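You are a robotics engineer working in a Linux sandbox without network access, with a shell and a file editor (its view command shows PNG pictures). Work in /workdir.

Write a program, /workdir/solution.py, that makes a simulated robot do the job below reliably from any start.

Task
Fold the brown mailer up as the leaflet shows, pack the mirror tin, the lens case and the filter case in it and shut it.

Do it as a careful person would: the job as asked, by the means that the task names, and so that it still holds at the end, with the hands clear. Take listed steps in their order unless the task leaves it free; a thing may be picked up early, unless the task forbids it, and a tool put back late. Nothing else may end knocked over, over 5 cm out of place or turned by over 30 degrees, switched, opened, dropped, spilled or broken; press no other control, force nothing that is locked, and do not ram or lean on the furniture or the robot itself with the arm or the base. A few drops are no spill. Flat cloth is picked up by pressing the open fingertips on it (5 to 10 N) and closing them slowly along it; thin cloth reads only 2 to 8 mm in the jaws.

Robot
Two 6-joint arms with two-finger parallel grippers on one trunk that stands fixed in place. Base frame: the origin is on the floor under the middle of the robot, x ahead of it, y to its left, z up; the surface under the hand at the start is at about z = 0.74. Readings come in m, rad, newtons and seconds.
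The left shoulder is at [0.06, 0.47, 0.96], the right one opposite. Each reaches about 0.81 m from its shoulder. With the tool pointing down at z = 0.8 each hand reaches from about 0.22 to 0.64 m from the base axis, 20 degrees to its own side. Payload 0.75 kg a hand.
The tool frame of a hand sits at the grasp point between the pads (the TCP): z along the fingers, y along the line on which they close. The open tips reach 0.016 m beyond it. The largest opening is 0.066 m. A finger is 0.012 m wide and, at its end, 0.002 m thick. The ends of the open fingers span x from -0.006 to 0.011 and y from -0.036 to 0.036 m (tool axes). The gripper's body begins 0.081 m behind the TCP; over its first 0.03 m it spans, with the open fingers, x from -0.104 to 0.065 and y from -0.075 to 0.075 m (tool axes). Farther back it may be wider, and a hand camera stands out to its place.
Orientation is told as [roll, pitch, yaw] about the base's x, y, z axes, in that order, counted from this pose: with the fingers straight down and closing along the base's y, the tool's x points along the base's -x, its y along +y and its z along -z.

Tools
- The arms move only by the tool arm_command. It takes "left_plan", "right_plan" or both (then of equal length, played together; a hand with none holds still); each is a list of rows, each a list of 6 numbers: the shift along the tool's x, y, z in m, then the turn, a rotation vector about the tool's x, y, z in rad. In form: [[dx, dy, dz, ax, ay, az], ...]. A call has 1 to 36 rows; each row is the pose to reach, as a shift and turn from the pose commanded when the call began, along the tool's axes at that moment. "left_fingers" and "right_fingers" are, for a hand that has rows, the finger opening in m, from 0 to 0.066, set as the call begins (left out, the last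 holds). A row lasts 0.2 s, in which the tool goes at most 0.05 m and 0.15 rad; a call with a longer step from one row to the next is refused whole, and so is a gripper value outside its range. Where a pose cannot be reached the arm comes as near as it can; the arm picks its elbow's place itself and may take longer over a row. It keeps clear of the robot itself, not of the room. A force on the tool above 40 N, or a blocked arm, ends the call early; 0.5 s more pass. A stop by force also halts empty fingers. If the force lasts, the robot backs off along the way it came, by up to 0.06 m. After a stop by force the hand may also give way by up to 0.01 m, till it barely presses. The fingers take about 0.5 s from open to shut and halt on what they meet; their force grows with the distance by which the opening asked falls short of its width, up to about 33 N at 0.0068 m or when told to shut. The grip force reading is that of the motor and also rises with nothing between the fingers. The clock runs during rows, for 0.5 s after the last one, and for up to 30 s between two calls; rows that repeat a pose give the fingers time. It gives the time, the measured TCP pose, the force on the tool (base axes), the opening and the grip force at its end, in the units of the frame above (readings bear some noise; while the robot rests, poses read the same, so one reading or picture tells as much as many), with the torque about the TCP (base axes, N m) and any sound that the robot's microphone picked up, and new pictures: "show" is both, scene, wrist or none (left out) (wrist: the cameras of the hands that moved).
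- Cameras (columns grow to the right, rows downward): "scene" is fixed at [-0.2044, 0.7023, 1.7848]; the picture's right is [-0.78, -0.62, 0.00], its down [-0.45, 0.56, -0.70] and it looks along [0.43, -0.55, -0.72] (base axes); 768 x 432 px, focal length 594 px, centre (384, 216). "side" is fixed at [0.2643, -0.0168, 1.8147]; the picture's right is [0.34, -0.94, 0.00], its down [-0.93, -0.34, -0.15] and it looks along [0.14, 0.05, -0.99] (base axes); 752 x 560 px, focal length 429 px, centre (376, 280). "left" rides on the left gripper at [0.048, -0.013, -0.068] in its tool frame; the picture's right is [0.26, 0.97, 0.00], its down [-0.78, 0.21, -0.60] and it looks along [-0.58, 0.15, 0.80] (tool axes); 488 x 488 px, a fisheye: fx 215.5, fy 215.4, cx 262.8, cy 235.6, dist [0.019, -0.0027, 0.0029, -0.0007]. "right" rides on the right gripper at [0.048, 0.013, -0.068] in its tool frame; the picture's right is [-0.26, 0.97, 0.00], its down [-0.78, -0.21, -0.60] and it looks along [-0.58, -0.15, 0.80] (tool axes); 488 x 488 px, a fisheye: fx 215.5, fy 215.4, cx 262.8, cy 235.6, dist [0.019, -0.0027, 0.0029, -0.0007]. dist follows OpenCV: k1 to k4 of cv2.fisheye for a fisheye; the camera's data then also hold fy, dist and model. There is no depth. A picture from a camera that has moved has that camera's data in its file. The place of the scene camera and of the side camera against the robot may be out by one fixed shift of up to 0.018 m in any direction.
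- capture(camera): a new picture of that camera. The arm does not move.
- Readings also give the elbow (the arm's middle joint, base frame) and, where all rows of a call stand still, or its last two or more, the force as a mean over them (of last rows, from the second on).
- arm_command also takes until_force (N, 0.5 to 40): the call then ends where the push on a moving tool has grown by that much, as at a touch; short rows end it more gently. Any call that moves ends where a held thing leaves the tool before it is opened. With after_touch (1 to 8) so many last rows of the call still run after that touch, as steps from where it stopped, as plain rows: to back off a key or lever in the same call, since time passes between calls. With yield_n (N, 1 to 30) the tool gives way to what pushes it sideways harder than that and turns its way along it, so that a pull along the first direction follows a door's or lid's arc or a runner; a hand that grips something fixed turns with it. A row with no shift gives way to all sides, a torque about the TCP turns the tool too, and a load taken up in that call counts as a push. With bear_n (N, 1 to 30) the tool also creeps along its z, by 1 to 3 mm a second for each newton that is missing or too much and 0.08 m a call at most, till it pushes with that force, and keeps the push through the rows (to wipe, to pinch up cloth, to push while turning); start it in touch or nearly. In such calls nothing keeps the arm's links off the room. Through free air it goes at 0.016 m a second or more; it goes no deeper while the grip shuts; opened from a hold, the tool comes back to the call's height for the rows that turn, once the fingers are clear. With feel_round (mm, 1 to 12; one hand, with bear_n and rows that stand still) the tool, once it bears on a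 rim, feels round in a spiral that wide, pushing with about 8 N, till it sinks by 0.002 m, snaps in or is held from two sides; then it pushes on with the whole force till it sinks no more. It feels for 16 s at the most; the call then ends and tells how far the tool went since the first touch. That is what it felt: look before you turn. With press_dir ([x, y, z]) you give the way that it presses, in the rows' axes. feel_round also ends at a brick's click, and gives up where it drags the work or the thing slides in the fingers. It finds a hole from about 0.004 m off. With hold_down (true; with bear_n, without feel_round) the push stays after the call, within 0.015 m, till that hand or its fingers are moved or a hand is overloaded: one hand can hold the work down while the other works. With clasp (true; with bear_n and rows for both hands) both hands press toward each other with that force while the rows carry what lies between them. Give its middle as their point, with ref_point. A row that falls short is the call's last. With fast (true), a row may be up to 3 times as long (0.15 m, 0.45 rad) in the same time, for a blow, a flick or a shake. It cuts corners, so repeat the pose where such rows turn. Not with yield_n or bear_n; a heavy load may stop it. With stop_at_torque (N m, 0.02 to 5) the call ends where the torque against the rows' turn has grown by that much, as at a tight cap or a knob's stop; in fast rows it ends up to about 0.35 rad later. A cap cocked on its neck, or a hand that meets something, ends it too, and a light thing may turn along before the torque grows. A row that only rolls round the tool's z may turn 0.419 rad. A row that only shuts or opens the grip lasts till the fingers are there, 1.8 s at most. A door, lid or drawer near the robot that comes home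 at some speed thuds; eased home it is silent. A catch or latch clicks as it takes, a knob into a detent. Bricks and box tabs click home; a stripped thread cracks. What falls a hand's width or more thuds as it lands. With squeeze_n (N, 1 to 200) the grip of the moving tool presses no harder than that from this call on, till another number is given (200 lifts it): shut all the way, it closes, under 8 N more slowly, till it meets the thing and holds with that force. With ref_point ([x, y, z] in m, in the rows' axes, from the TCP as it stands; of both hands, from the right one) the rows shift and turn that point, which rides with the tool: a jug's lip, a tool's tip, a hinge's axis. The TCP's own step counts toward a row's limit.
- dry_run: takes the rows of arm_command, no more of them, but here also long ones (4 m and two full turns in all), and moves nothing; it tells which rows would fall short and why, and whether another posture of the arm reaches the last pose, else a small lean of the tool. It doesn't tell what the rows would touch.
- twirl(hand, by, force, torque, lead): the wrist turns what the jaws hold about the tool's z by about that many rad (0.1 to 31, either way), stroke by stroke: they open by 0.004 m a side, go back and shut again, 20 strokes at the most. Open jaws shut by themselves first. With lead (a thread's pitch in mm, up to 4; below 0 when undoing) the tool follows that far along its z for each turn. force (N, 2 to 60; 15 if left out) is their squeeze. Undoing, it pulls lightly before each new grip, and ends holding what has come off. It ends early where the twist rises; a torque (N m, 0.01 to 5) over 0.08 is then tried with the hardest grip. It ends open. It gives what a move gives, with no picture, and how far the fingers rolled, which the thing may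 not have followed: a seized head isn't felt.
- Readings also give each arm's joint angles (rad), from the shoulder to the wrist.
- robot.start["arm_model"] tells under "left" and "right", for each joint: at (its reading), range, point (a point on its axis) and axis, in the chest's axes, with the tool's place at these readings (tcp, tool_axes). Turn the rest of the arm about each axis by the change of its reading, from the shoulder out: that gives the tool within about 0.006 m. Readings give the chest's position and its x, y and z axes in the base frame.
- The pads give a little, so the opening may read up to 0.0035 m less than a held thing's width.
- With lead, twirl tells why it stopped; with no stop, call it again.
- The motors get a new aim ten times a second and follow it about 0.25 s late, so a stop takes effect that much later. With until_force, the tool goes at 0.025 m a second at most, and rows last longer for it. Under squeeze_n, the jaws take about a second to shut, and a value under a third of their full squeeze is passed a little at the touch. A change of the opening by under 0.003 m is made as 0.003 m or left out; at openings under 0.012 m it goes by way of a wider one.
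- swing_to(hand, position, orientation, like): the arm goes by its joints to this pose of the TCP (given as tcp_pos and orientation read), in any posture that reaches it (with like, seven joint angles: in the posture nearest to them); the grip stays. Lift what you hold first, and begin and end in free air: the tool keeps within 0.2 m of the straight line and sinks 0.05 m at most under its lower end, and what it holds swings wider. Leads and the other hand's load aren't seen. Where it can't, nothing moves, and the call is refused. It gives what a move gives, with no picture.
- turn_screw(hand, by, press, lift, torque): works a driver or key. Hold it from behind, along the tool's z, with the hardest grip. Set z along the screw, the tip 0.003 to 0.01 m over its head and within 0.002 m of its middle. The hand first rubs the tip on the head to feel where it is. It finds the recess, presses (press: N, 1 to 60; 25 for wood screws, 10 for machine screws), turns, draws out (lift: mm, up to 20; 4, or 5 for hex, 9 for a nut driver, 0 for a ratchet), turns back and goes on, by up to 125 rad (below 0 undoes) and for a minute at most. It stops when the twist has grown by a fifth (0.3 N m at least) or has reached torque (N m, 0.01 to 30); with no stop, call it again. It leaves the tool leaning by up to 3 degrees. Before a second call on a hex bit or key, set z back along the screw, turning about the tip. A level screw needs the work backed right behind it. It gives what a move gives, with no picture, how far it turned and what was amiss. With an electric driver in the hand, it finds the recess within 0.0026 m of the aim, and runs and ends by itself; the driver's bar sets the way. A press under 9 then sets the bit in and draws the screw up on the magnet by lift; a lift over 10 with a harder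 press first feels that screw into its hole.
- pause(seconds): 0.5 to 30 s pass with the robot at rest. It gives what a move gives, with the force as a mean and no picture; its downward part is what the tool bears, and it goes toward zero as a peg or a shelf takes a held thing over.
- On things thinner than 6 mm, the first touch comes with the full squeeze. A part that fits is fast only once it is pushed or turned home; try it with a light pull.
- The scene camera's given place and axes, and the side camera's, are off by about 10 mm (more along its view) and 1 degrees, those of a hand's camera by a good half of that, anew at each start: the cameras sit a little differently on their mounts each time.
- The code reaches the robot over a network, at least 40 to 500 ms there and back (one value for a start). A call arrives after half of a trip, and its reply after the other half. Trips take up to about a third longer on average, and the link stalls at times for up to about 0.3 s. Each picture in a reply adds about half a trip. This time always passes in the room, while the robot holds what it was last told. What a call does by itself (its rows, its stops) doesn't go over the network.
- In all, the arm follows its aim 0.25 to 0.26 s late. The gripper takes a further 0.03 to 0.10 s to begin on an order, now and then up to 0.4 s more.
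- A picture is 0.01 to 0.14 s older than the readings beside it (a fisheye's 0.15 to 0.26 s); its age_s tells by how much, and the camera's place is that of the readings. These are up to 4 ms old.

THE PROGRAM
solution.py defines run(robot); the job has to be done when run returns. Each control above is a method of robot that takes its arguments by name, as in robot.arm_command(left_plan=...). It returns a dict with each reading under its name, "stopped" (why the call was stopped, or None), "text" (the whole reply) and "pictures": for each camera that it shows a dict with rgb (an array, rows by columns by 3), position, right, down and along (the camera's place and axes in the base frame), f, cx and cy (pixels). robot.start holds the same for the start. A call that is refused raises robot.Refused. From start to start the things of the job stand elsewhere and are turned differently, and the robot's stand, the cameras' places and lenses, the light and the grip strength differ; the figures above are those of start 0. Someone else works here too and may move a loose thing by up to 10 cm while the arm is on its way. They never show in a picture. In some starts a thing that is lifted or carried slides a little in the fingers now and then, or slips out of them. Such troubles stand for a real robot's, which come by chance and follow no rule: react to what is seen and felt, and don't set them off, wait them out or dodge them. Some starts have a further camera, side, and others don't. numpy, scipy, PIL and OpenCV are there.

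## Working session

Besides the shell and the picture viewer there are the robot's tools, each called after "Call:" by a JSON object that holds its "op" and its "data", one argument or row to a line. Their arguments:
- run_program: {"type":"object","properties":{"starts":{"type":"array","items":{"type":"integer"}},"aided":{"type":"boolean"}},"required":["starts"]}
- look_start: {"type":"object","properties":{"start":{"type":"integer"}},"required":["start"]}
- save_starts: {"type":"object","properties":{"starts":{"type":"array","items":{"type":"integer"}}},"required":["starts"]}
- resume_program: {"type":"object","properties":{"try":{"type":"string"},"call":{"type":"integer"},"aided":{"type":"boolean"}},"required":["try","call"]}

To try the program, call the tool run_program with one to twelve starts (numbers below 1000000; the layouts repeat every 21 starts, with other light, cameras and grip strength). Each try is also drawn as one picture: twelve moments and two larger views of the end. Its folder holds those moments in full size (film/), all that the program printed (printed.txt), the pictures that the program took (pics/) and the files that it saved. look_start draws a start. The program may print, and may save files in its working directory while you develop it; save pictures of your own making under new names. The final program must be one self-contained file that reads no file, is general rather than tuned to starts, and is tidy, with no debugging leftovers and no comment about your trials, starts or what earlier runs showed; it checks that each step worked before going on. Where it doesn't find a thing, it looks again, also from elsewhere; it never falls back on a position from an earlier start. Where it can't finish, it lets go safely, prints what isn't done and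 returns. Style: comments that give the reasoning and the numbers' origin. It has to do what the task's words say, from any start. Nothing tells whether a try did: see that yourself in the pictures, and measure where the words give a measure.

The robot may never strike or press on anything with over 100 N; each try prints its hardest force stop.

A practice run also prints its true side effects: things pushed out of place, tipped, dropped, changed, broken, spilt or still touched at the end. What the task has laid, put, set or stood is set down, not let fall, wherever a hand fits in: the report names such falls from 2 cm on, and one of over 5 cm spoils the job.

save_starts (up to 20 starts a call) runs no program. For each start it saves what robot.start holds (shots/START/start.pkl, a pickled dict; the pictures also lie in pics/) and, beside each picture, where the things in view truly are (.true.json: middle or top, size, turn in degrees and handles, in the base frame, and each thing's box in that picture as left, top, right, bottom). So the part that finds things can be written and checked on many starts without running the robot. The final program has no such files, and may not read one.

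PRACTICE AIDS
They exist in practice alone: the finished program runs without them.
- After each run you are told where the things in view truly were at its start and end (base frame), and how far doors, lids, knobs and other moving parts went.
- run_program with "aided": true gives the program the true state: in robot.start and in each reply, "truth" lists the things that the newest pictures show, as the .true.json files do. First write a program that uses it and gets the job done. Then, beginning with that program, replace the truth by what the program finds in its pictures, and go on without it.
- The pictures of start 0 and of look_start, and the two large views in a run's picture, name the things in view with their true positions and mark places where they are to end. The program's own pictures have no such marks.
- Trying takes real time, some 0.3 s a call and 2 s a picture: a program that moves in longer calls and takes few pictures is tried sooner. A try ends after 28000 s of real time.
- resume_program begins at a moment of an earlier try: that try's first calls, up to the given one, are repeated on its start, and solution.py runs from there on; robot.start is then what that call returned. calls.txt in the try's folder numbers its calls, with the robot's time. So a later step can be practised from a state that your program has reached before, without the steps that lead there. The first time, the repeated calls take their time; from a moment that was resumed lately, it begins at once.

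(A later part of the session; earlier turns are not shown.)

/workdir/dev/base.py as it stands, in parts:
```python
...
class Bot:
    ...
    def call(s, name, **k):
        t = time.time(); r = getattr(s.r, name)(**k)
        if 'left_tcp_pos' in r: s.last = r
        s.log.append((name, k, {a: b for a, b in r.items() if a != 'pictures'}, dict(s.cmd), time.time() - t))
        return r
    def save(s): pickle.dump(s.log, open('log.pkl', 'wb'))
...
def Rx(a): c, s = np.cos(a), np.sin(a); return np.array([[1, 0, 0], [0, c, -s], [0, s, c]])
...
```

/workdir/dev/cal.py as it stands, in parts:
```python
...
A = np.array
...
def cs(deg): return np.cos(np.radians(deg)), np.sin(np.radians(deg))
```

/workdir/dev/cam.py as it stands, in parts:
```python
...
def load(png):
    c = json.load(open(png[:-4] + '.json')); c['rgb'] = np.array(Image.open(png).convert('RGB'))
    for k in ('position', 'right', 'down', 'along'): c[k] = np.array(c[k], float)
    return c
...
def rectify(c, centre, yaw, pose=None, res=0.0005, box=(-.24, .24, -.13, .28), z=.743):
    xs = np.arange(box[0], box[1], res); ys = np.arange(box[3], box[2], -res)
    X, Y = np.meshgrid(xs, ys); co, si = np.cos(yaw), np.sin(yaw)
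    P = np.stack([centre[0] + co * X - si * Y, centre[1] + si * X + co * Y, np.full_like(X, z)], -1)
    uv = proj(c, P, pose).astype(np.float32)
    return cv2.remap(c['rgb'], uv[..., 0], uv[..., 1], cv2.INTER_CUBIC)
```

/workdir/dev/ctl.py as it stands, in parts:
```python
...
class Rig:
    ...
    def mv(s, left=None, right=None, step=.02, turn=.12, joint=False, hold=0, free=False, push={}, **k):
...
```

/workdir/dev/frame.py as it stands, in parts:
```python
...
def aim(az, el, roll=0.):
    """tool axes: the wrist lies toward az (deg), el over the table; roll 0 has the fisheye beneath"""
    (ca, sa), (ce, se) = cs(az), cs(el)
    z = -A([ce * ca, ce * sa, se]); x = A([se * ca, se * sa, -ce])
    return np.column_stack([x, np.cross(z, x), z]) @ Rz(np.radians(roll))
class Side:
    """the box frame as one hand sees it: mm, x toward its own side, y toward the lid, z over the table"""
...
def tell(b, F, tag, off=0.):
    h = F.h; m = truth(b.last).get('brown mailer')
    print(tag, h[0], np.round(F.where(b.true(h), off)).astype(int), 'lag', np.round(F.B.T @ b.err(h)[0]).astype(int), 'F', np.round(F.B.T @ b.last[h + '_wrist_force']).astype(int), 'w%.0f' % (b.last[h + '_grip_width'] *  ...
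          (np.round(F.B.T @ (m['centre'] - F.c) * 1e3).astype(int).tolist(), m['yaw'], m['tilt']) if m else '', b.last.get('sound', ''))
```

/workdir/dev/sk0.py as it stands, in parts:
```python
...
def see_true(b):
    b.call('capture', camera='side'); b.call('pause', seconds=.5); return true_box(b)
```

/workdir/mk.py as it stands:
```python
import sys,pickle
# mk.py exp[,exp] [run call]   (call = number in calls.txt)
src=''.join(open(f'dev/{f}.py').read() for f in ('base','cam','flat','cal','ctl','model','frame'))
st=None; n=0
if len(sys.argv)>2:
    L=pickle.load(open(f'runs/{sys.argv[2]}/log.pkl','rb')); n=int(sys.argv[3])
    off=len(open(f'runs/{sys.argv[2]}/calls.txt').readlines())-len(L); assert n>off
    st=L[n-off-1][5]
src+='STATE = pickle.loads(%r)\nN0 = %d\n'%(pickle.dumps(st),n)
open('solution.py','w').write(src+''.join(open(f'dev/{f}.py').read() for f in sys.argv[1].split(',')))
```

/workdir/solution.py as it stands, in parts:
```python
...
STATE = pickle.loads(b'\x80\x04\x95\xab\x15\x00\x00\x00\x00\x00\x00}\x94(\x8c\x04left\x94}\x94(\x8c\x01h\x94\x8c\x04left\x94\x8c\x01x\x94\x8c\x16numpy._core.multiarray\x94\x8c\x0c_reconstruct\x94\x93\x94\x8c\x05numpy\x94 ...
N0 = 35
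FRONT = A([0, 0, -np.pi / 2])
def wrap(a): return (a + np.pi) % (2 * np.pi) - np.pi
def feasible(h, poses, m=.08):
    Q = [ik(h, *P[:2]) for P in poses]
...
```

```bash
cd /workdir && cat dev/sk0.py dev/sk1.py dev/e.py chk.py mont.py
```

```text
FRONT = A([0, 0, -np.pi / 2])
def wrap(a): return (a + np.pi) % (2 * np.pi) - np.pi
def feasible(h, poses, m=.08):
    Q = [ik(h, *P[:2]) for P in poses]
    return all(q is not None and q[4] > .28 and q[2] > .35 and np.all(q > QLO + m) and np.all(q < QHI - m) for q in Q)
def world(h, p, R, push=(0, 0, 0)):
    """tip at p (m, base frame), R as aim() gives it for that side"""
    F = Side([p[0], p[1], FRONT[2]], h); return F([0, 0, (p[2] - .74) * 1000], R, 0, push)
def park(b, hands=HANDS, **k):
    b.mv(**{h: Side([.3, 0, FRONT[2]], h)([300, 0, 190], aim(-10, 80, 60)) for h in hands}, joint=True, step=.045, turn=.14, free=True, **k)
def carry(b, h, item, to, yaw=None):
    """item: x, y, direction across it"""
    for el in (90, 80, 70, 60):
        best = None
        for k in range(-4, 5):
            a = item[2] + k * item[3]; y = A([np.cos(a), np.sin(a), 0]); x = A([-y[1], y[0], 0]); x = x * np.sign(x @ (A([*item[:2], 0]) - SH[h]))
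            R = axes(x * cs(el)[0] - [0, 0, cs(el)[1]], y); P = lambda c, z, R=R: (A([c[0], c[1], .74 + z]) - R @ [.0036, 0, .016] + R[:, 2] * .004, R)
            turn = Rz(np.arctan2(*(A(to[:2]) - SH[h][:2])[::-1]) - np.arctan2(*(A(item[:2]) - SH[h][:2])[::-1]))
            S = [P(item, .09), P(item, .008), P(to, .09, turn @ R), P(to, .009, turn @ R)]
            if feasible(h, S):
                cost = abs(ik(h, *S[0])[5])
                if best is None or cost < best[0]: best = cost, S
        if best: break
    S = best[1]
    b.mv(**{h: S[0], h + '_fingers': .066}, joint=True, step=.045, turn=.14, free=True); b.mv(**{h: S[1]})
    b.mv(**{h: S[1], h + '_fingers': 0.}, hold=4); print('grip', b.last[h + '_grip_width'])
    b.mv(**{h: [S[0], S[2], S[3]]}, step=.03); b.mv(**{h: S[3], h + '_fingers': .066}, hold=2); b.mv(**{h: S[2]}, step=.04)
def stroke(b, c0, c1, turn, r=.09):
    """drag the card's point c0 to c1 and turn it about that point"""
    U = np.linspace(0, 1, 7); W = {}; up = {}
    for h in HANDS:
        pts = [np.r_[c0 + (c1 - c0) * u + r * A(cs(-90 * SG[h] + np.degrees(turn) * (u - .5))), .743] for u in U]
        for el, az in [(e, a) for e in (75, 65, 55, 45) for a in (0, 15, -15, -60)]:
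            R = aim(az, el, 0); lift = A([0, 0, .0049 * cs(el)[0]])
            W[h] = [world(h, p + lift, R, (0, 0, -7)) for p in pts]; up[h] = [world(h, p + [0, 0, z], R) for p in (pts[0], pts[-1]) for z in (.06, .012)]
            if feasible(h, W[h] + up[h]): break
        else: raise ValueError('no pose')
    b.mv(**{h: up[h][0] for h in HANDS}, left_fingers=0., right_fingers=0., joint=True, step=.045, turn=.14, free=True)
    b.mv(**{h: [up[h][1], W[h][0][:2], W[h][0], W[h][0]] + W[h][1:] + [W[h][-1], W[h][-1][:2], up[h][2]] for h in HANDS}, step=.015)
def pivot(box): return box[:2] + .035 * A([-np.sin(box[2]), np.cos(box[2])])
def slide(b, x0, see):
    goal = A([x0, 0, FRONT[2]])
    for i in range(8):
        box = see(); d = pivot(goal) - pivot(box); turn = wrap(goal[2] - box[2]); print('box', np.round(box[:2] * 1e3), np.round(np.degrees(box[2])))
        if np.linalg.norm(d) < .008 and abs(turn) < .04: return
        if np.linalg.norm(d) > .03: turn = 0
        stroke(b, pivot(box), pivot(goal), turn / np.ceil(abs(turn) / 1.2 + 1e-6))
def see_true(b):
    b.call('capture', camera='side'); b.call('pause', seconds=.5); return true_box(b)
TRAVEL = dict(joint=True, step=.045, turn=.14, free=True)
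def wall_pt(sg, x, th, r, d=4.):
    c, s = cs(th); return [x, sg * (51.5 + r * c + d * s), 1.5 + r * s - d * c]
def raise_flap(F, hinge, out, r, top, E, f=5., need=1.5):
    """pad against the free edge of a flat flap, then along its arc; hinge: (x, y), out: unit (x, y)"""
    o = A([*out, 0.]); up = A([0, 0, 1.]); H = A([*hinge, 0.]); W = [F(H + o * (r + 10) + up * 20, E, -33), F(H + o * (r + 8), E, -33, -2.5 * up), F(H + o * (r + 8), E, -33, -2.5 * up), F(H + o * r, E, -33, -2.5 * up - 2 * o), F(H + o * r, E, -33, -2.5 * up - f * o), F(H + o * r, E, -33, -2.5 * up - f * o), F(H + o * r, E, -33, -f * o)]
    for t in np.arange(10, top + 1, 10):
        c, s = cs(t); press = f * np.clip((70 - t) / 20, 0, 1)
        W.append(F(H + o * (r * c + 1.5 * s) + up * (r * s - max(0, t - 50) * .2), E, -33, -press * (o * c + up * s) + need * (up * c - o * s)))
    return W
def back_up(b, see):
    box = see(); F = Side(box, 'right'); G = Side(box, 'left'); F.c[2] += ZFIX['right']
    H = aim(-90, 50, 0); E = aim(0, 84, 90)
    b.mv(left=G([10, -20, 90], H), right=F([140, 172, 70], E, -33), left_fingers=.066, right_fingers=.066, **TRAVEL)
    b.mv(left=[G([10, 0, 16], H), G([10, 0, 5], H), G([10, 0, 5], H, 0, [0, 0, -13])], step=.015); tell(b, G, 'hold')
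    W = raise_flap(F, (82.2, 172), (1, 0), 48.2, 80, E)
    b.mv(right=W[0], step=.03); b.mv(right=W[1:6], step=.006); tell(b, F, 'in', -33); b.mv(right=W[6:], step=.006, hold=8); tell(b, F, 'wing', -33); assert truth(b.last)['right lid wing']['now'] > 30
    b.mv(right=[F([115, 172, 36], E, -33), F([137, 172, 22], aim(0, 60, 90), -33), F([125, 168, 12], aim(0, 29, 90), -33)]); tell(b, F, 'back', -33)
    b.mv(right=F([94, 166, 3], aim(0, 29, 90), -33), step=.007); tell(b, F, 'wedge', -33)
    print('AT', N0 + len(b.log))
    for t, x, el in ((7, 92, 28), (14, 86, 24), (22, 78, 18), (35, 74, 10), (50, 74, 8), (65, 74, 8), (80, 74, 8), (97, 74, 8), (70, 74, 8), (42, 74, 8)):
        c, s = cs(t); b.mv(right=F(wall_pt(1, x, t, 115, 0), Rx(np.radians(t * .8)) @ aim(0, el, 90), -33, [0, -1.5 * s, 1.5 * c]), step=.01); tell(b, F, 'lift%d' % t, -33)
        if t in (22, 97): b.call('capture', camera='right'); b.call('capture', camera='scene')
ZFIX = {'right': -.002, 'left': 0}
def nick(b, F, hinge, out, r, top, E, f, name, fine=False):
    o = A([*out, 0.]); up = A([0, 0, 1.]); H = A([*hinge, 0.]); h = F.h
    b.mv(**{h: F(H + o * (r + 10) + up * 15, E, -33)}, step=.03)
    W = [F(H + o * (r + 8), E, -33, -2.5 * up)] * 2 + [F(H + o * r, E, -33, -2.5 * up - 3 * o)] + [F(H + o * r, E, -33, -2.5 * up - f * o)] * 2
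    b.mv(**{h: W}, step=.006); tell(b, F, 'in', -33); W = [F(H + o * r, E, -33, -f * o)]
    for t in np.arange(5, top + 1, 5):
        c, s = cs(t); W.append(F(H + o * (r * c + 1.5 * s) + up * r * s, E, -33, -f * (o * c + up * s)))
        if fine: b.mv(**{h: W}, step=.006); tell(b, F, ' %d' % t, -33); W = []
    if W: b.mv(**{h: W}, step=.006); tell(b, F, 'top', -33)
    b.mv(**{h: F(H + o * (r + 15) + up * 25, E, -33)}); b.mv(**{h: F(H + o * (r + 15) + up * 90, E, -33)}, step=.04); print(name, angles(b.last))
def run(robot):
    b = Rig(robot, STATE); see = lambda: see_true(b)
    try:
        for h, hold, hinge, r, f, fine in (('right', [40, 172], (82.2, 172), 48.2, 9, 1), ('left', [40, 172], (82.2, 172), 48.2, 9, 0), ('right', [20, 0], (158.4, 25), 54.6, 9, 0), ('left', [20, 0], (158.4, -25), 54.6, 6, 0), ('right', [20, -80], (90, -75), 46.8, 9, 0), ('left', [20, 80], (90, 75), 46.8, 6, 0)):
            box = see(); F = Side(box, h); o = OTHER[h]; G = Side(box, o); H = aim(10, 62, 0); E = aim(0, 85, 90)
            b.mv(**{o: G([*hold, 90], H), h: F([hinge[0] + r + 10, hinge[1], 90], E, -33), o + '_fingers': 0., h + '_fingers': .066}, **TRAVEL)
            b.mv(**{o: [G([*hold, 16], H), G([*hold, 5], H), G([*hold, 5], H, 0, [0, 0, -18])]}, step=.015)
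            nick(b, F, hinge, (1, 0), r, 40, E, f, h + str(hinge), fine)
            b.mv(**{o: [G([*hold, 5], H), G([*hold, 90], H)]}, step=.03); park(b)
    finally: b.save()
for f in ('base','cam','flat','cal','ctl','model','frame'): exec(open(f'dev/{f}.py').read())
def slab(P, poly):
    H = cv2.convexHull(A(poly, np.float32))[:, 0].astype(float); E = np.roll(H, -1, 0) - H; N = np.c_[E[:, 1], -E[:, 0]]; N /= np.linalg.norm(N, axis=1)[:, None] + 1e-9
    N *= np.sign(((H - H.mean(0)) * N).sum(1))[:, None]
    d = (P[:, :2] @ N.T - (H * N).sum(1)).max(1); e = abs(P[:, 2]) - 1.5
    return np.where((d > 0) & (e > 0), np.hypot(d, e), np.maximum(d, e))
_hexa = hexa
def hexa(c, n=(5,5,5)): return _hexa(c, tuple(2 * k for k in n))
def cloud(h, pose, w): return {k: pose[0] * 1000 + v @ pose[1].T for k, v in hand_parts(h, w / 1000).items()}
def chk(box, h, pose, w, ang, tag='', other=None, lim=8):
    B = Rz(box[2]); c = A([box[0], box[1], .74]) * 1000; T = placed(ang); out = []; C = cloud(h, pose, w)
    for k, W in C.items():
        P = (W - c) @ B
        if P[:, 2].min() < lim: out.append('%s/table %.0f' % (k, P[:, 2].min()))
        d = np.maximum(180 - W[:, 0], 0) * 0 + np.maximum(W[:, 0] - 180, W[:, 2] - 830)
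        if d.min() < lim: out.append('%s/stand %.0f' % (k, d.min()))
        for n, (R, t) in T.items():
            d = slab((P - t) @ R, PANELS[n][3]); i = d.argmin()
            if d[i] < lim and P[i, 2] > 6: out.append('%s/%s %.0f@%.0f' % (k, n, d[i], 16 - ((W[i] - pose[0] * 1000) @ pose[1])[2]))
    if other:
        from scipy.spatial import cKDTree
        O = cloud(OTHER[h], *other); d = cKDTree(np.vstack(list(O.values()))).query(np.vstack(list(C.values())))[0].min(); out.append('hands %.0f' % d)
    q = ik(h, *pose[:2])
    print(tag, 'UNREACH' if q is None else np.round(q, 1), ', '.join(out))
import sys,os
from PIL import Image, ImageDraw
# usage: mont.py out cols scale files...
out,cols,sc=sys.argv[1],int(sys.argv[2]),float(sys.argv[3]); fs=sys.argv[4:]
ims=[]
for f in fs:
    crop=None
    if '@' in f: f,c=f.split('@'); crop=tuple(map(int,c.split(',')))
    im=Image.open(f).convert('RGB')
    if crop: im=im.crop(crop)
    im=im.resize((int(im.width*sc),int(im.height*sc)),Image.LANCZOS)
    ImageDraw.Draw(im).text((4,4),os.path.basename(f)[:-4],fill='yellow'); ims.append(im)
w=max(i.width for i in ims);h=max(i.height for i in ims)
W=Image.new('RGB',(w*min(cols,len(ims)),h*((len(ims)+cols-1)//cols)))
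for k,i in enumerate(ims): W.paste(i,((k%cols)*w,(k//cols)*h))
W.save('v/'+out+'.png')
```

```bash
cd /workdir && cat dev/flat.py dev/cal.py && ls start0 start0/pics v | head -120 && cat shots/9/pics/*scene.true.json | head -c 5000
```

```text
import numpy as np, cv2
from scipy.ndimage import map_coordinates
HALF = [(0,-100),(5,-101.5),(8.3,-105),(9.5,-109.2),(90,-109.2),(111,-104.5),(136.8,-91.3),(136.8,-57),(135,-54.5),(93.4,-54.5),(93.4,-52.4),(151.3,-52.4),(151.3,-48.4),(158.4,-48.4),(213,-45.2),
 (213,45.2),(158.4,48.4),(151.3,48.4),(151.3,52.4),(93.4,52.4),(93.4,54.5),(135,54.5),(136.8,57),(136.8,91.3),(111,104.5),(90,109.2),(82,110.5),(95,114),(110,126),(123.3,142.5),(130.2,160),(130.6,170),(130,184.3),(82.3,201.8),(82.3,209.1),(77,209.1),(77,240),(74.4,249.7),(67.5,256.6),(58,259.7),(0,259.7)]
def outline():
    H = np.array(HALF) / 1000
    return np.vstack([H, H[-2:0:-1] * [-1, 1]])
def samples(step=.004):
    O = outline(); P = []; T = []; S = []
    for i, (a, b) in enumerate(zip(O, np.roll(O, -1, 0))):
        L = np.linalg.norm(b - a)
        if L < .006: continue
        n = max(1, int((L - .003) / step))
        for u in (np.arange(n) + .5) / n:
            p = a + (b - a) / L * (.0015 + u * (L - .003))
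            if abs(abs(p[1]) - .053) < .003 and abs(p[0]) < .139: continue
            if abs(p[0]) > .21 and abs(p[1]) < .011: continue
            if abs(p[0]) < .1 and abs(p[1] - .11) < .006: continue
            P.append(p); T.append((b - a) / L); S.append(i)
    P = np.array(P); T = np.array(T)
    return np.c_[P, np.zeros(len(P))], np.c_[T[:, 1], -T[:, 0], np.zeros(len(P))], np.array(S)
def sample_img(im, uv):
    return cv2.remap(im, uv[..., 0].astype(np.float32), uv[..., 1].astype(np.float32), cv2.INTER_LINEAR, borderValue=0)
def fit_flat(c, p, R, reach=(30, 20, 12, 6, 3, 3)):
    """camera pose (p,R) in the blank's frame (z=0 at top face)"""
    P, N, S = samples(); im = cv2.GaussianBlur(c['rgb'].astype(np.float32), (0, 0), .7)
    lg = np.log(im + 8); sat = lg[..., 0] - lg[..., 2]; lum = im.mean(2)
    for L in reach:
        uv = proj(c, P, (p, R)); T = np.cross([0, 0, 1], N)
        t = proj(c, P + T * 1e-4, (p, R)) - uv; n = np.c_[t[:, 1], -t[:, 0]]; n /= np.linalg.norm(n, axis=1)[:, None]
        o = proj(c, P + N * 1e-4, (p, R)) - uv; n *= np.sign((o * n).sum(1))[:, None]; ppm = (o * n).sum(1) * 10
        s = np.arange(-L - 3, L + 3.01, .5); g = uv[:, None] + s[None, :, None] * n[:, None]
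        Sa = sample_img(sat, g); Lu = sample_img(lum, g)
        d = Sa[:, :-6] - Sa[:, 6:]; sm = s[3:-3]
        valid = (np.minimum(Lu[:, :-6], Lu[:, 6:]) > 35)
        d = np.where(valid, d, 0) * np.exp(-.5 * (sm / (1.5 * L))**2)
        k = np.clip(d.argmax(1), 1, d.shape[1] - 2); i = np.arange(len(P)); a, b_, e = d[i, k - 1], d[i, k], d[i, k + 1]
        off = sm[k] + .5 * np.clip(.5 * (a - e) / (a - 2 * b_ + e - 1e-9), -1, 1)
        good = (b_ > .08) & (Lu[i, np.minimum(k + 8, len(s) - 1)] > Lu[i, np.maximum(k - 2, 0)] * 1.05)
        # side faces turned to the camera end at the lower edge
        Pz = P.copy(); Pz[:, 2] = np.where(((p - P) * N).sum(1) > 0, -.003, 0) * SIDE
        tgt = uv + off[:, None] * n
        for it in range(4):
            f = lambda x: ((proj(c, Pz, (p + x[:3], rv(x[3:]) @ R)) - tgt) * n).sum(1)
            r = f(np.zeros(6)); J = np.stack([(f(np.eye(6)[j] * 1e-5) - r) / 1e-5 for j in range(6)], 1)
            w = good / (1 + (r / max(.6, L / 4))**2)
            x = -np.linalg.solve(J.T @ (J * w[:, None]) + np.diag([1e4] * 3 + [1e3] * 3) * (L / 3)**2, J.T @ (w * r))
            p = p + x[:3]; R = rv(x[3:]) @ R
    r = ((proj(c, Pz, (p, R)) - tgt) * n).sum(1)
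    return p, R, dict(good=good, r=r, mm=-r / ppm, S=S, uv=proj(c, Pz, (p, R)), tgt=tgt, facing=((p - P) * N).sum(1) > 0, P=P, cov=np.linalg.inv(J.T @ (J * w[:, None]) + np.eye(6)), ppm=ppm)
SIDE = 1.0
from scipy.optimize import least_squares
A = np.array
def prep(c):
    return c
class Cal:
    def __init__(s): s.x = np.zeros(12); s.obs = []
    def add(s, h, q, p, R, p2, R2):
        tp, tR = fk(h, q); s.obs.append((q, tR.T @ (p - tp), tR.T @ R, p2, R2))
        def res(x):
            out = []
            for q, pc, Rc, p2, R2 in s.obs:
                a, M = fk(h, q + x[:6]); pp = a + M @ (pc + x[6:9]); RR = M @ rv(x[9:12]) @ Rc
                out += [(pp + RR @ Rc.T @ -pc - (p2 + R2 @ Rc.T @ -pc)) / .001, logR(RR @ R2.T) / .004]
            return np.r_[np.concatenate(out), x[:6] / A([.015, .015, .015, .04, .04, .04]), x[6:9] / .004, x[9:12] / .01]
        s.x = least_squares(res, s.x).x
class Rig(Bot):
    def __init__(s, robot, state=None):
        Bot.__init__(s, robot); s.cal = {'left': Cal(), 'right': Cal()}
        if state:
            s.cmd = state['cmd']
            for h in s.cal: s.cal[h].x = state['x'][h]
    def call(s, name, **k):
        r = Bot.call(s, name, **k); s.log[-1] += ({h: s.cal[h].x.copy() for h in s.cal},)
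        return r
    def true(s, h): return fk(h, joints(s.last, h) + s.cal[h].x[:6])
    def tocmd(s, h, p, R):
        q = ik(h, A(p, float), R)
        if q is None: raise ValueError('out of reach %s %s' % (h, p))
        if np.any(q < QLO) or np.any(q > QHI): print('LIMIT', h, np.round(q, 2))
        return fk(h, q - s.cal[h].x[:6])
    def mv(s, left=None, right=None, **k):
        W = {h: [s.tocmd(h, *x) for x in (w if isinstance(w, list) else [w])] for h, w in (('left', left), ('right', right)) if w is not None}
        before = dict(s.cmd); r = s.go(**W, **k)
        if r['stopped']:
            for h in W:   # the command lies on the path, where the tool got to
                path = [before[h]] + W[h]; m = s.pose(h)[0]; best = None
                for (a, Ra), (b, Rb) in zip(path, path[1:]):
                    u = np.clip((m - a) @ (b - a) / ((b - a) @ (b - a) + 1e-12), -1 if a is path[0][0] else 0, 1); pt = a + u * (b - a)
                    if best is None or np.linalg.norm(pt - m) < best[0]: best = (np.linalg.norm(pt - m), pt, Ra @ rv(max(u, 0) * logR(Ra.T @ Rb)))
                s.cmd[h] = best[1:]
            s.log[-1] = s.log[-1][:3] + (dict(s.cmd),) + s.log[-1][4:]
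        return r
    def jmv(s, **k):
        W = {}
        for h in ('left', 'right'):
            if h in k:
                w = k.pop(h); Q = [ik(h, *s.cmd[h])] + [ik(h, *s.tocmd(h, *x)) for x in (w if isinstance(w, list) else [w])]
                W[h] = [fk(h, a + (b - a) * u) for a, b in zip(Q, Q[1:]) for u in np.arange(1, 7) / 6]
        return s.go(**W, **dict(dict(step=.045, turn=.14), **k))
    def calibrate(s, c0, yaw):
        park = {'left': (A([.3, .38, 1.0]), R0), 'right': (A([.3, -.38, 1.0]), R0)}
        s.go(**park, step=.045); B = Rz(yaw); c0 = A([c0[0], c0[1], .743])
        for h in ('right', 'left'):
            for az, tilt, roll, d in ((1.0, .2, -1.2, .13), (1.7, .7, -1.2, .13), (1.7, .7, 0, .13), (1.2, .25, 0, .13), (.2, .4, .8, .13)):
                az *= SG[h]; R = Rz(az) @ Ry(-tilt) @ Rz(roll * SG[h]) @ R0
                p = c0 + [.02, 0, 0] - R[:, 2] * d + R[:, 0] * .02; p[1] += -SG[h] * .04 - c0[1]
                r = s.jmv(**{h: (p, R)}, hold=2, show='wrist')
                c = r['pictures'][h]; p, R = campose(c)
                p1, R1, I = fit_flat(c, B.T @ (p - c0), B.T @ R)
                s.cal[h].add(h, joints(r, h), p, R, c0 + B @ p1, B @ R1)
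            s.jmv(**{h: park[h]}); print(h, np.round(np.degrees(s.cal[h].x[:6]), 1), np.round(s.cal[h].x[6:9] * 1e3, 1))
def angles(r):
    return ' '.join('%s=%.0f' % (''.join(w[0] for w in n.split()), t['now']) for n, t in sorted(truth(r).items()) if 'now' in t and abs(t['now']) > .5)
class Frame:
    def __init__(s, c, yaw): s.c = A([c[0], c[1], .74]); s.B = Rz(yaw)
    def tip(s, p, R, side=0, w=0.0):
        """pose of the TCP for a fingertip at p (mm, blank frame, z above table)"""
        R = s.B @ R
        return s.c + s.B @ (A(p) / 1000) - R @ [.0036, side * w / 2, .016], R
    def where(s, b, h, side=0):
        p, R = b.true(h); return s.B.T @ (p + R @ [.0036, side * b.last[h + '_grip_width'] / 2, .016] - s.c) * 1000
def show(b, F, h, side, tag):
    T = truth(b.last); m = T.get('brown mailer')
    print(tag, h[0], np.round(F.where(b, h, side), 1), 'lag', np.round(F.B.T @ b.err(h)[0]), 'F', np.round(F.B.T @ b.last[h + '_wrist_force'], 1), 'w%.1f' % (b.last[h + '_grip_width'] * 1e3), angles(b.last),
          (np.round(F.B.T @ (m['centre'] - F.c) * 1e3).tolist(), m['yaw'], m['tilt']) if m else '', b.last.get('sound', ''))
def cs(deg): return np.cos(np.radians(deg)), np.sin(np.radians(deg))
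start0:
pics

start0/pics:
000_left.json
000_left.png
000_right.json
000_right.png
000_scene.json
000_scene.png
000_side.json
000_side.png

v:
a.png
b.png
f_19_0.png
f_19_1.png
f_19_10.png
f_19_11.png
f_19_12.png
f_19_13.png
f_19_14.png
f_19_15.png
f_19_16.png
f_19_17.png
f_19_18.png
f_19_19.png
f_19_2.png
f_19_20.png
f_19_21.png
f_19_22.png
f_19_23.png
f_19_3.png
f_19_4.png
f_19_5.png
f_19_6.png
f_19_7.png
f_19_8.png
f_19_9.png
f_t2_0.png
f_t2_1.png
f_t2_10.png
f_t2_11.png
f_t2_12.png
f_t2_13.png
f_t2_14.png
f_t2_15.png
f_t2_16.png
f_t2_17.png
f_t2_18.png
f_t2_19.png
f_t2_2.png
f_t2_20.png
f_t2_21.png
f_t2_22.png
f_t2_23.png
f_t2_3.png
f_t2_4.png
f_t2_5.png
f_t2_6.png
f_t2_7.png
f_t2_8.png
f_t2_9.png
f_t5_0.png
f_t5_1.png
f_t5_10.png
f_t5_11.png
f_t5_12.png
f_t5_13.png
f_t5_14.png
f_t5_15.png
f_t5_16.png
f_t5_17.png
f_t5_18.png
f_t5_19.png
f_t5_2.png
f_t5_20.png
f_t5_21.png
f_t5_22.png
f_t5_23.png
f_t5_3.png
f_t5_4.png
f_t5_5.png
f_t5_6.png
f_t5_7.png
f_t5_8.png
f_t5_9.png
scene.png
side0.png
side1.png
{"time_s": 0.0, "things": [{"name": "brown mailer", "centre": [0.367, 0.065, 0.741], "size": [0.186, 0.103, 0.003], "yaw": -97.0, "tilt": 0, "foot_top_z": [0.74, 0.743], "box": [362, 201, 458, 283]}, {"name": "mirror tin", "centre": [0.365, 0.356, 0.748], "size": [0.05, 0.05, 0.016], "yaw": 42.0, "tilt": 0, "foot_top_z": [0.74, 0.756], "box": [349, 361, 389, 400]}, {"name": "brown mailer inside", "top": [0.371, 0.064, 0.743], "size": [0.142, 0.076], "yaw": -97.0}, {"name": "lens case", "centre": [0.554, 0.258, 0.748], "size": [0.046, 0.046, 0.016], "yaw": -77.0, "tilt": 0, "foot_top_z": [0.74, 0.756], "box": [238, 286, 277, 316]}, {"name": "filter case", "centre": [0.257, -0.204, 0.748], "size": [0.058, 0.04, 0.016], "yaw": 59.0, "tilt": 0, "foot_top_z": [0.74, 0.756], "box":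 [477, 146, 512, 171]}, {"name": "brown mailer right wall top", "centre": [0.349, -0.089, 0.741], "moves": "turns", "axis": [-0.99, 0.12, 0.0], "pivot": [0.349, -0.085, 0.741], "now": -0.0, "shut_open": [90.0, 0.0], "box": [413, 182, 465, 194]}, {"name": "brown mailer right outer wall", "centre": [0.352, -0.057, 0.741], "moves": "turns", "axis": [-0.99, 0.12, 0.0], "pivot": [0.356, -0.028, 0.741], "now": -0.0, "shut_open": [90.0, 0.0], "box": [401, 183, 466, 212]}, {"name": "brown mailer right inner wall", "centre": [0.345, -0.12, 0.741], "handles": [[0.342, -0.141, 0.741]], "moves": "turns", "axis": [-0.99, 0.12, 0.0], "pivot": [0.348, -0.092, 0.741], "now": -0.0, "shut_open": [90.0, 0.0], "box": [413, 166, 471, 192]}, {"name": "brown mailer right front ear", "centre": [0.275, -0.037, 0.741], "handles": [[0.277, -0.055, 0.741]], "moves": "turns", "axis": [-0.99, 0.12, 0.0], "pivot": [0.276, -0.015, 0.741], "now": -0.0, "shut_open": [90.0, 0.0], "box": [459, 199, 491, 220]}, {"name": "brown mailer right back ear", "centre": [0.432, -0.056, 0.741], "handles": [[0.426, -0.073, 0.741]], "moves": "turns", "axis": [-0.99, 0.12, 0.0], "pivot": [0.437, -0.034, 0.741], "now": 0.0, "shut_open": [90.0, 0.0], "box": [371, 183, 406, 201]}, {"name": "brown mailer right lid wing", "centre": [0.513, -0.056, 0.741], "handles": [[0.521, -0.077, 0.741]], "moves": "turns", "axis": [-0.99, 0.12, 0.0], "pivot": [0.514, -0.035, 0.741], "now": 0.0, "shut_open": [90.0, 0.0], "box": [321, 176, 367, 197]}, {"name": "brown mailer front wall", "centre": [0.287, 0.074, 0.741], "moves": "turns", "axis": [0.12, 0.99, 0.0], "pivot": [0.316, 0.071, 0.741], "now": 0.0, "shut_open": [90.0, 0.0], "box": [427, 213, 491, 292]}, {"name": "brown mailer back wall", "centre": [0.447, 0.055, 0.741], "moves": "turns",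 "axis": [-0.12, -0.99, 0.0], "pivot": [0.418, 0.059, 0.741], "now": -0.0, "shut_open": [90.0, 0.0], "box": [328, 195, 400, 267]}, {"name": "brown mailer left inner wall", "centre": [0.389, 0.25, 0.741], "handles": [[0.391, 0.271, 0.741]], "moves": "turns", "axis": [0.99, -0.12, 0.0], "pivot": [0.386, 0.222, 0.741], "now": -0.0, "shut_open": [90.0, 0.0], "box": [333, 296, 411, 343]}, {"name": "brown mailer left wall top", "centre": [0.385, 0.219, 0.741], "moves": "turns", "axis": [0.99, -0.12, 0.0], "pivot": [0.385, 0.215, 0.741], "now": -0.0, "shut_open": [90.0, 0.0], "box": [348, 294, 413, 314]}, {"name": "brown mailer lid", "centre": [0.525, 0.046, 0.741], "moves": "turns", "axis": [-0.12, -0.99, 0.0], "pivot": [0.476, 0.052, 0.741], "now": -0.0, "shut_open": [90.0, 0.0], "box": [273, 187, 367, 256]}]}
```

View /workdir/start0/pics/000_side.png

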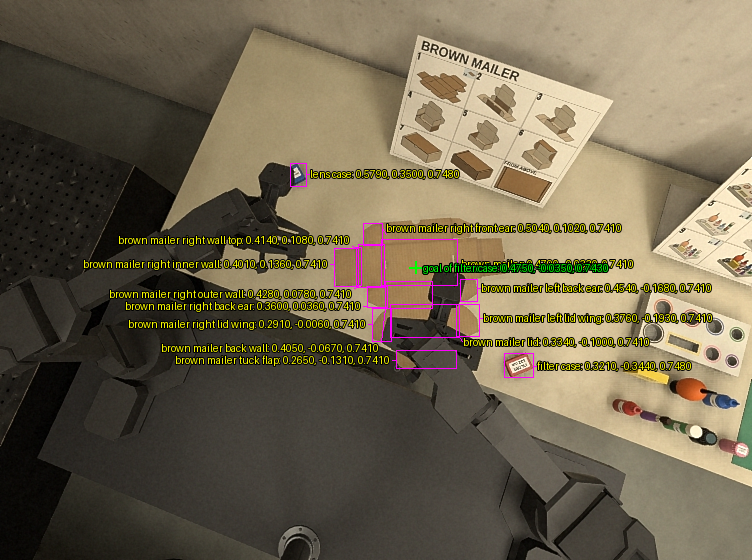

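View /workdir/start0/pics/000_scene.png

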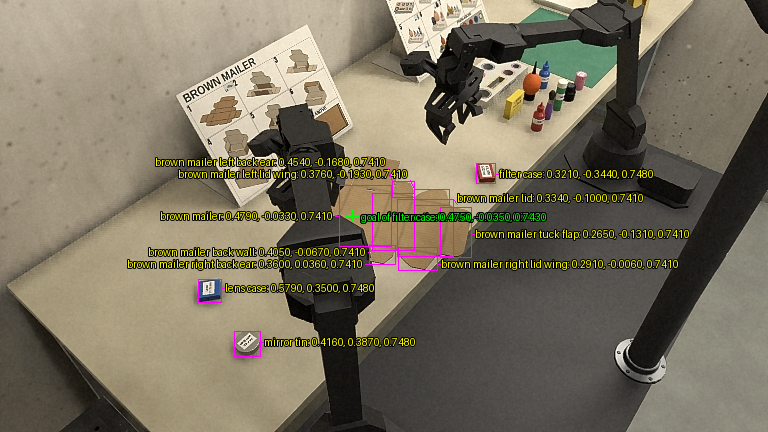

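```bash
cd /workdir && cat > dev/sk1.py <<'EOF'
TRAVEL = dict(joint=True, step=.045, turn=.14, free=True)
UP = A([0, 0, 1.])
def wall_pt(sg, x, th, r, d=4.):
    c, s = cs(th); return [x, sg * (51.5 + r * c + d * s), 1.5 + r * s - d * c]
def nick(F, hinge, out, r, top, E, f=8.):
    """pad against the free edge of a flat flap, then along its arc"""
    o = A([*out, 0.]); H = A([*hinge, 0.])
    W = [F(H + o * (r + 8), E, -33, -2.5 * UP)] * 2 + [F(H + o * r, E, -33, -2.5 * UP - 3 * o)] + [F(H + o * r, E, -33, -2.5 * UP - f * o)] * 2 + [F(H + o * r, E, -33, -f * o)]
    for t in np.linspace(0, top, int(top / 5) + 1)[1:]:
        c, s = cs(t); W.append(F(H + o * (r * c + 1.5 * s) + UP * r * s, E, -33, -f * (o * c + UP * s)))
    return W
def press(b, G, at, H, f=18., off=0.):
    b.mv(**{G.h: [G([*at, 16], H, off), G([*at, 5], H, off), G([*at, 5], H, off, -f * UP)]}, step=.015)
def shot(b, *cams):
    for c in cams: b.call('capture', camera=c)
def at(b): print('AT', N0 + len(b.log))
EOF
cat > dev/e.py <<'EOF'
def run(robot):
    b = Rig(robot, STATE); see = lambda: see_true(b)
    try:
        box = see(); F = Side(box, 'right'); G = Side(box, 'left'); F.c[2] -= .002
        H = aim(10, 62, 0); E = aim(0, 85, 90)
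        b.mv(left=G([40, 172, 90], H), right=F([140, 172, 90], E, -33), left_fingers=0., right_fingers=.066, **TRAVEL)
        press(b, G, (40, 172), H); b.mv(right=F([140, 172, 15], E, -33), step=.03)
        b.mv(right=nick(F, (82.2, 172), (1, 0), 48.2, 50, E), step=.006, hold=3); tell(b, F, 'wing', -33)
        b.mv(right=F([145, 172, 40], E, -33), left=[G([40, 172, 40], H)]); tell(b, F, 'off', -33)
        H = aim(-90, 50, 0); C = aim(0, 29, 90)
        b.mv(left=G([10, 0, 50], H), right=F([140, 170, 25], C, -33), left_fingers=.066, **TRAVEL); press(b, G, (10, 0), H, 14); at(b)
        b.mv(right=[F([135, 168, 3], C, -33), F([120, 168, 1], C, -33), F([94, 166, 2], C, -33)], step=.008); tell(b, F, 'wedge', -33)
        for t, x, el in ((7, 92, 28), (14, 86, 24), (22, 78, 18), (35, 74, 10), (50, 74, 8), (65, 74, 8), (80, 74, 8), (97, 74, 8), (70, 74, 8), (42, 74, 8)):
            c, s = cs(t); b.mv(right=F(wall_pt(1, x, t, 115, 0), Rx(np.radians(t * .8)) @ aim(0, el, 90), -33, [0, -1.5 * s, 1.5 * c]), step=.01); tell(b, F, 'lift%d' % t, -33)
            if t in (22, 97): shot(b, 'right', 'scene'); at(b)
    finally: b.save()
EOF
python3 mk.py sk0,sk1,e 017_start9 35
```

```text
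(no output)
```

Call:
{"op": "resume_program", "data": {
  "try": "017_start9",
  "call": 35,
  "aided": true
}}

```text
start 9: the program ran to its end; ended at 104 s after 24 calls; force stops 0; side effects: optics mailer is still touched; optics mailer lid is still touched; picture: runs/021_start9/film.png
truly, at the start (base frame, m): brown mailer middle [0.367, 0.065, 0.741], turned -97.0 degrees; mirror tin middle [0.365, 0.356, 0.748], turned 42.0 degrees; brown mailer inside top [0.371, 0.064, 0.743], turned -97.0 degrees; lens case middle [0.554, 0.258, 0.748], turned -77.0 degrees; filter case middle [0.257, -0.204, 0.748], turned 59.0 degrees; brown mailer right wall top middle [0.349, -0.089, 0.741], turned to -0.0 degrees (shut 90.0, open 0.0); brown mailer right outer wall middle [0.352, -0.057, 0.741], turned to -0.0 degrees (shut 90.0, open 0.0); brown mailer right inner wall middle [0.345, -0.12, 0.741], turned to -0.0 degrees (shut 90.0, open 0.0); brown mailer right front ear middle [0.275, -0.037, 0.741], turned to -0.0 degrees (shut 90.0, open 0.0); brown mailer right back ear middle [0.432, -0.056, 0.741], turned to 0.0 degrees (shut 90.0, open 0.0); brown mailer right lid wing middle [0.513, -0.056, 0.741], turned to 0.0 degrees (shut 90.0, open 0.0); brown mailer front wall middle [0.287, 0.074, 0.741], turned to 0.0 degrees (shut 90.0, open 0.0); brown mailer back wall middle [0.447, 0.055, 0.741], turned to -0.0 degrees (shut 90.0, open 0.0); brown mailer left inner wall middle [0.389, 0.25, 0.741], turned to -0.0 degrees (shut 90.0, open 0.0); brown mailer left wall top middle [0.385, 0.219, 0.741], turned to -0.0 degrees (shut 90.0, open 0.0); brown mailer lid middle [0.525, 0.046, 0.741], turned to -0.0 degrees (shut 90.0, open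 0.0)
truly, at the end (base frame, m): brown mailer middle [0.32, 0.007, 0.741], turned -91.0 degrees; mirror tin middle [0.365, 0.356, 0.748], turned 42.0 degrees; brown mailer inside top [0.324, 0.007, 0.743], turned -91.0 degrees; lens case middle [0.554, 0.258, 0.748], turned -77.0 degrees; filter case middle [0.362, -0.379, 0.748], turned 21.0 degrees; brown mailer right lid wing middle [0.444, -0.098, 0.82], turned to 15.9 degrees (shut 90.0, open 0.0); brown mailer back wall middle [0.393, 0.005, 0.761], turned to 42.7 degrees (shut 90.0, open 0.0); brown mailer front wall middle [0.24, 0.009, 0.742], turned to 0.3 degrees (shut 90.0, open 0.0); brown mailer lid middle [0.45, 0.004, 0.815], turned to 1.3 degrees (shut 90.0, open 0.0); brown mailer tuck flap middle [0.504, 0.003, 0.868], turned to 0.4 degrees (shut 90.0, open 0.0); brown mailer right back ear middle [0.389, -0.107, 0.76], turned to 0.1 degrees (shut 90.0, open 0.0); brown mailer left outer wall middle [0.322, 0.129, 0.742], turned to 0.2 degrees (shut 90.0, open 0.0); brown mailer left back ear middle [0.394, 0.118, 0.76], turned to 0.1 degrees (shut 90.0, open 0.0); brown mailer right outer wall middle [0.317, -0.116, 0.742], turned to 0.1 degrees (shut 90.0, open 0.0); brown mailer left front ear middle [0.243, 0.121, 0.742], turned to 0.1 degrees (shut 90.0, open 0.0); brown mailer right front ear middle [0.238, -0.104, 0.742], turned to 0.0 degrees (shut 90.0, open 0.0)
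truly, parts that move: brown mailer right wall top turns from 90 (shut) to 0 (open) degrees: -0 at the start, -0 to 0.1 on the way, 0.1 at the end; brown mailer right outer wall turns from 90 (shut) to 0 (open) degrees: -0 at the start, -0 to 0.2 on the way, 0.1 at the end; brown mailer right inner wall turns from 90 (shut) to 0 (open) degrees: -0 at the start, -0 to 0.1 on the way, 0.1 at the end; brown mailer right front ear turns from 90 (shut) to 0 (open) degrees: -0 at the start, -0 to -0 on the way, 0 at the end; brown mailer right back ear turns from 90 (shut) to 0 (open) degrees: 0 at the start, 0 to 0.1 on the way, 0.1 at the end; brown mailer right lid wing turns from 90 (shut) to 0 (open) degrees: 0 at the start, 0 to 37.2 on the way, 15.9 at the end; brown mailer front wall turns from 90 (shut) to 0 (open) degrees: 0 at the start, 0 to 0.3 on the way, 0.3 at the end; brown mailer back wall turns from 90 (shut) to 0 (open) degrees: -0 at the start, -0.1 to 89.2 on the way, 42.7 at the end
wing r [122 171  30] lag [ 7  0 -8] F [16 -9  5] w66 rlw=37 ([0, 0, 4], -92.0, 0) 
off r [145 172  39] lag [ 0  1 -1] F [-7  7 -2] w66 rlw=15 ([-4, -3, 4], -91.0, 0) 
AT 44
wedge r [ 94 168   2] lag [0 2 0] F [ 3 -3  2] w66 rlw=19 ([-4, -3, 3], -91.0, 0) 
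lift7 r [ 92 167  14] lag [ 0  1 -1] F [-2  4 -4] w66 bw=4 l=2 rlw=21 ([-4, -3, 3], -91.0, 0) 
lift14 r [ 88 165  27] lag [ 2  2 -2] F [-1  5 -5] w66 bw=8 l=4 rlw=25 ([-4, -3, 3], -91.0, 0) 
lift22 r [ 82 162  40] lag [ 4  4 -4] F [ 1  6 -6] w66 bw=15 l=8 rlw=20 ([-4, -2, 3], -91.0, 0) 
AT 50
lift35 r [ 78 151  64] lag [ 3  5 -3] F [ 1  6 -6] w66 bw=28 l=8 rlw=16 ([-4, -2, 3], -91.0, 0) 
lift50 r [ 78 132  88] lag [ 3  6 -2] F [ 1  7 -5] w66 bw=43 l=8 rlw=16 ([-4, -2, 3], -91.0, 0) 
lift65 r [ 77 106 106] lag [3 6 0] F [ 1  6 -4] w66 bw=58 l=8 rlw=16 ([-4, -2, 3], -91.0, 0) 
lift80 r [ 77  79 118] lag [3 8 3] F [ 4  6 -2] w66 bw=73 l=8 rlw=16 ([-4, -2, 3], -91.0, 0) 
lift97 r [ 78  46 120] lag [3 8 4] F [4 3 6] w66 bw=89 l=8 rlw=16 ([-4, -2, 3], -91.0, 0) 
AT 57
lift70 r [ 72  91 109] lag [-1  0  0] F [ 3 -2  2] w66 bw=69 l=4 rlw=16 ([-4, -2, 3], -91.0, 0) 
lift42 r [ 72 136  80] lag [-2  0  1] F [ 2 -6  2] w66 bw=43 l=1 rlw=16 ([-4, -2, 3], -91.0, 0)
```

```bash
cd /workdir && ls runs/021_start9/pics; python3 mont.py a 2 0.9 $(ls runs/021_start9/pics/*_right.png | tail -2) $(ls runs/021_start9/pics/*_scene.png | tail -2)
```

```text
050_side.json
050_side.png
067_right.json
067_right.png
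068_scene.json
068_scene.png
075_right.json
075_right.png
076_scene.json
076_scene.png
```

View /workdir/v/a.png

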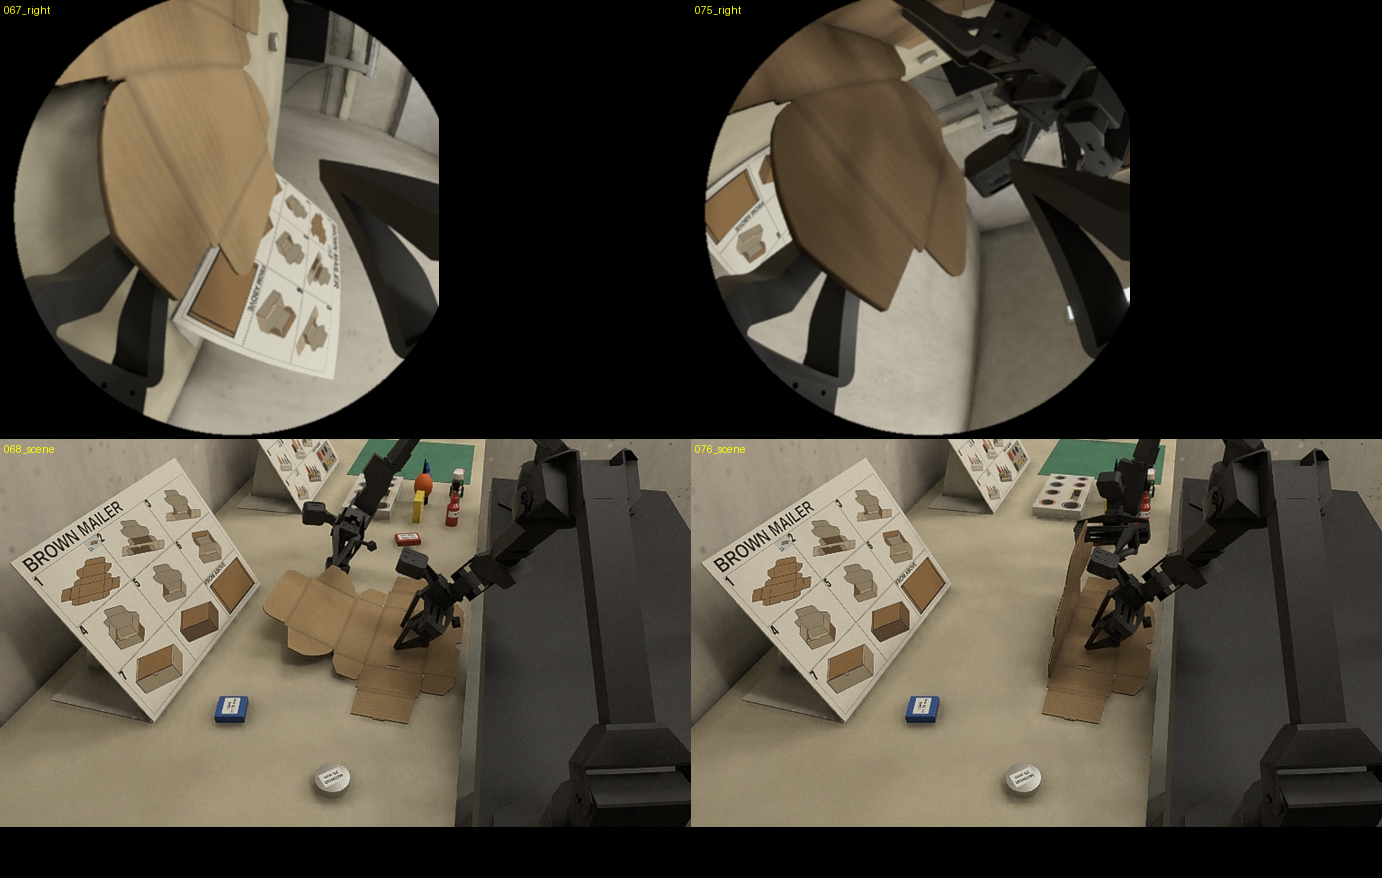

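```bash
cd /workdir
cat > t16.py <<'EOF'
import glob,os
exec(open('dev/cam.py').read())
T=[]
for s in range(20):
    f=glob.glob(f'shots/{s}/pics/*side.png') or glob.glob(f'shots/{s}/pics/*scene.png')
    c=load(f[0]); im=rectify(c,(0,0),-np.pi/2,res=.004,box=(-.6,.6,.1,.85),z=.74).copy()
    for x in (.2,.3,.4,.5,.6,.7): cv2.line(im,(0,int((.85-x)/.004)),(300,int((.85-x)/.004)),(0,255,255) if x==.6 else (255,255,255),1) if x in(.2,.6) else None
    cv2.line(im,(150,0),(150,187),(255,255,255),1)
    cv2.putText(im,str(s)+('' if 'side' in f[0] else 's'),(3,14),0,.5,(255,255,0),1); T.append(im)
Image.fromarray(np.vstack([np.hstack(T[i:i+5]) for i in range(0,20,5)])).save('v/a.png')
EOF
python3 t16.py
```

```text
(no output)
```

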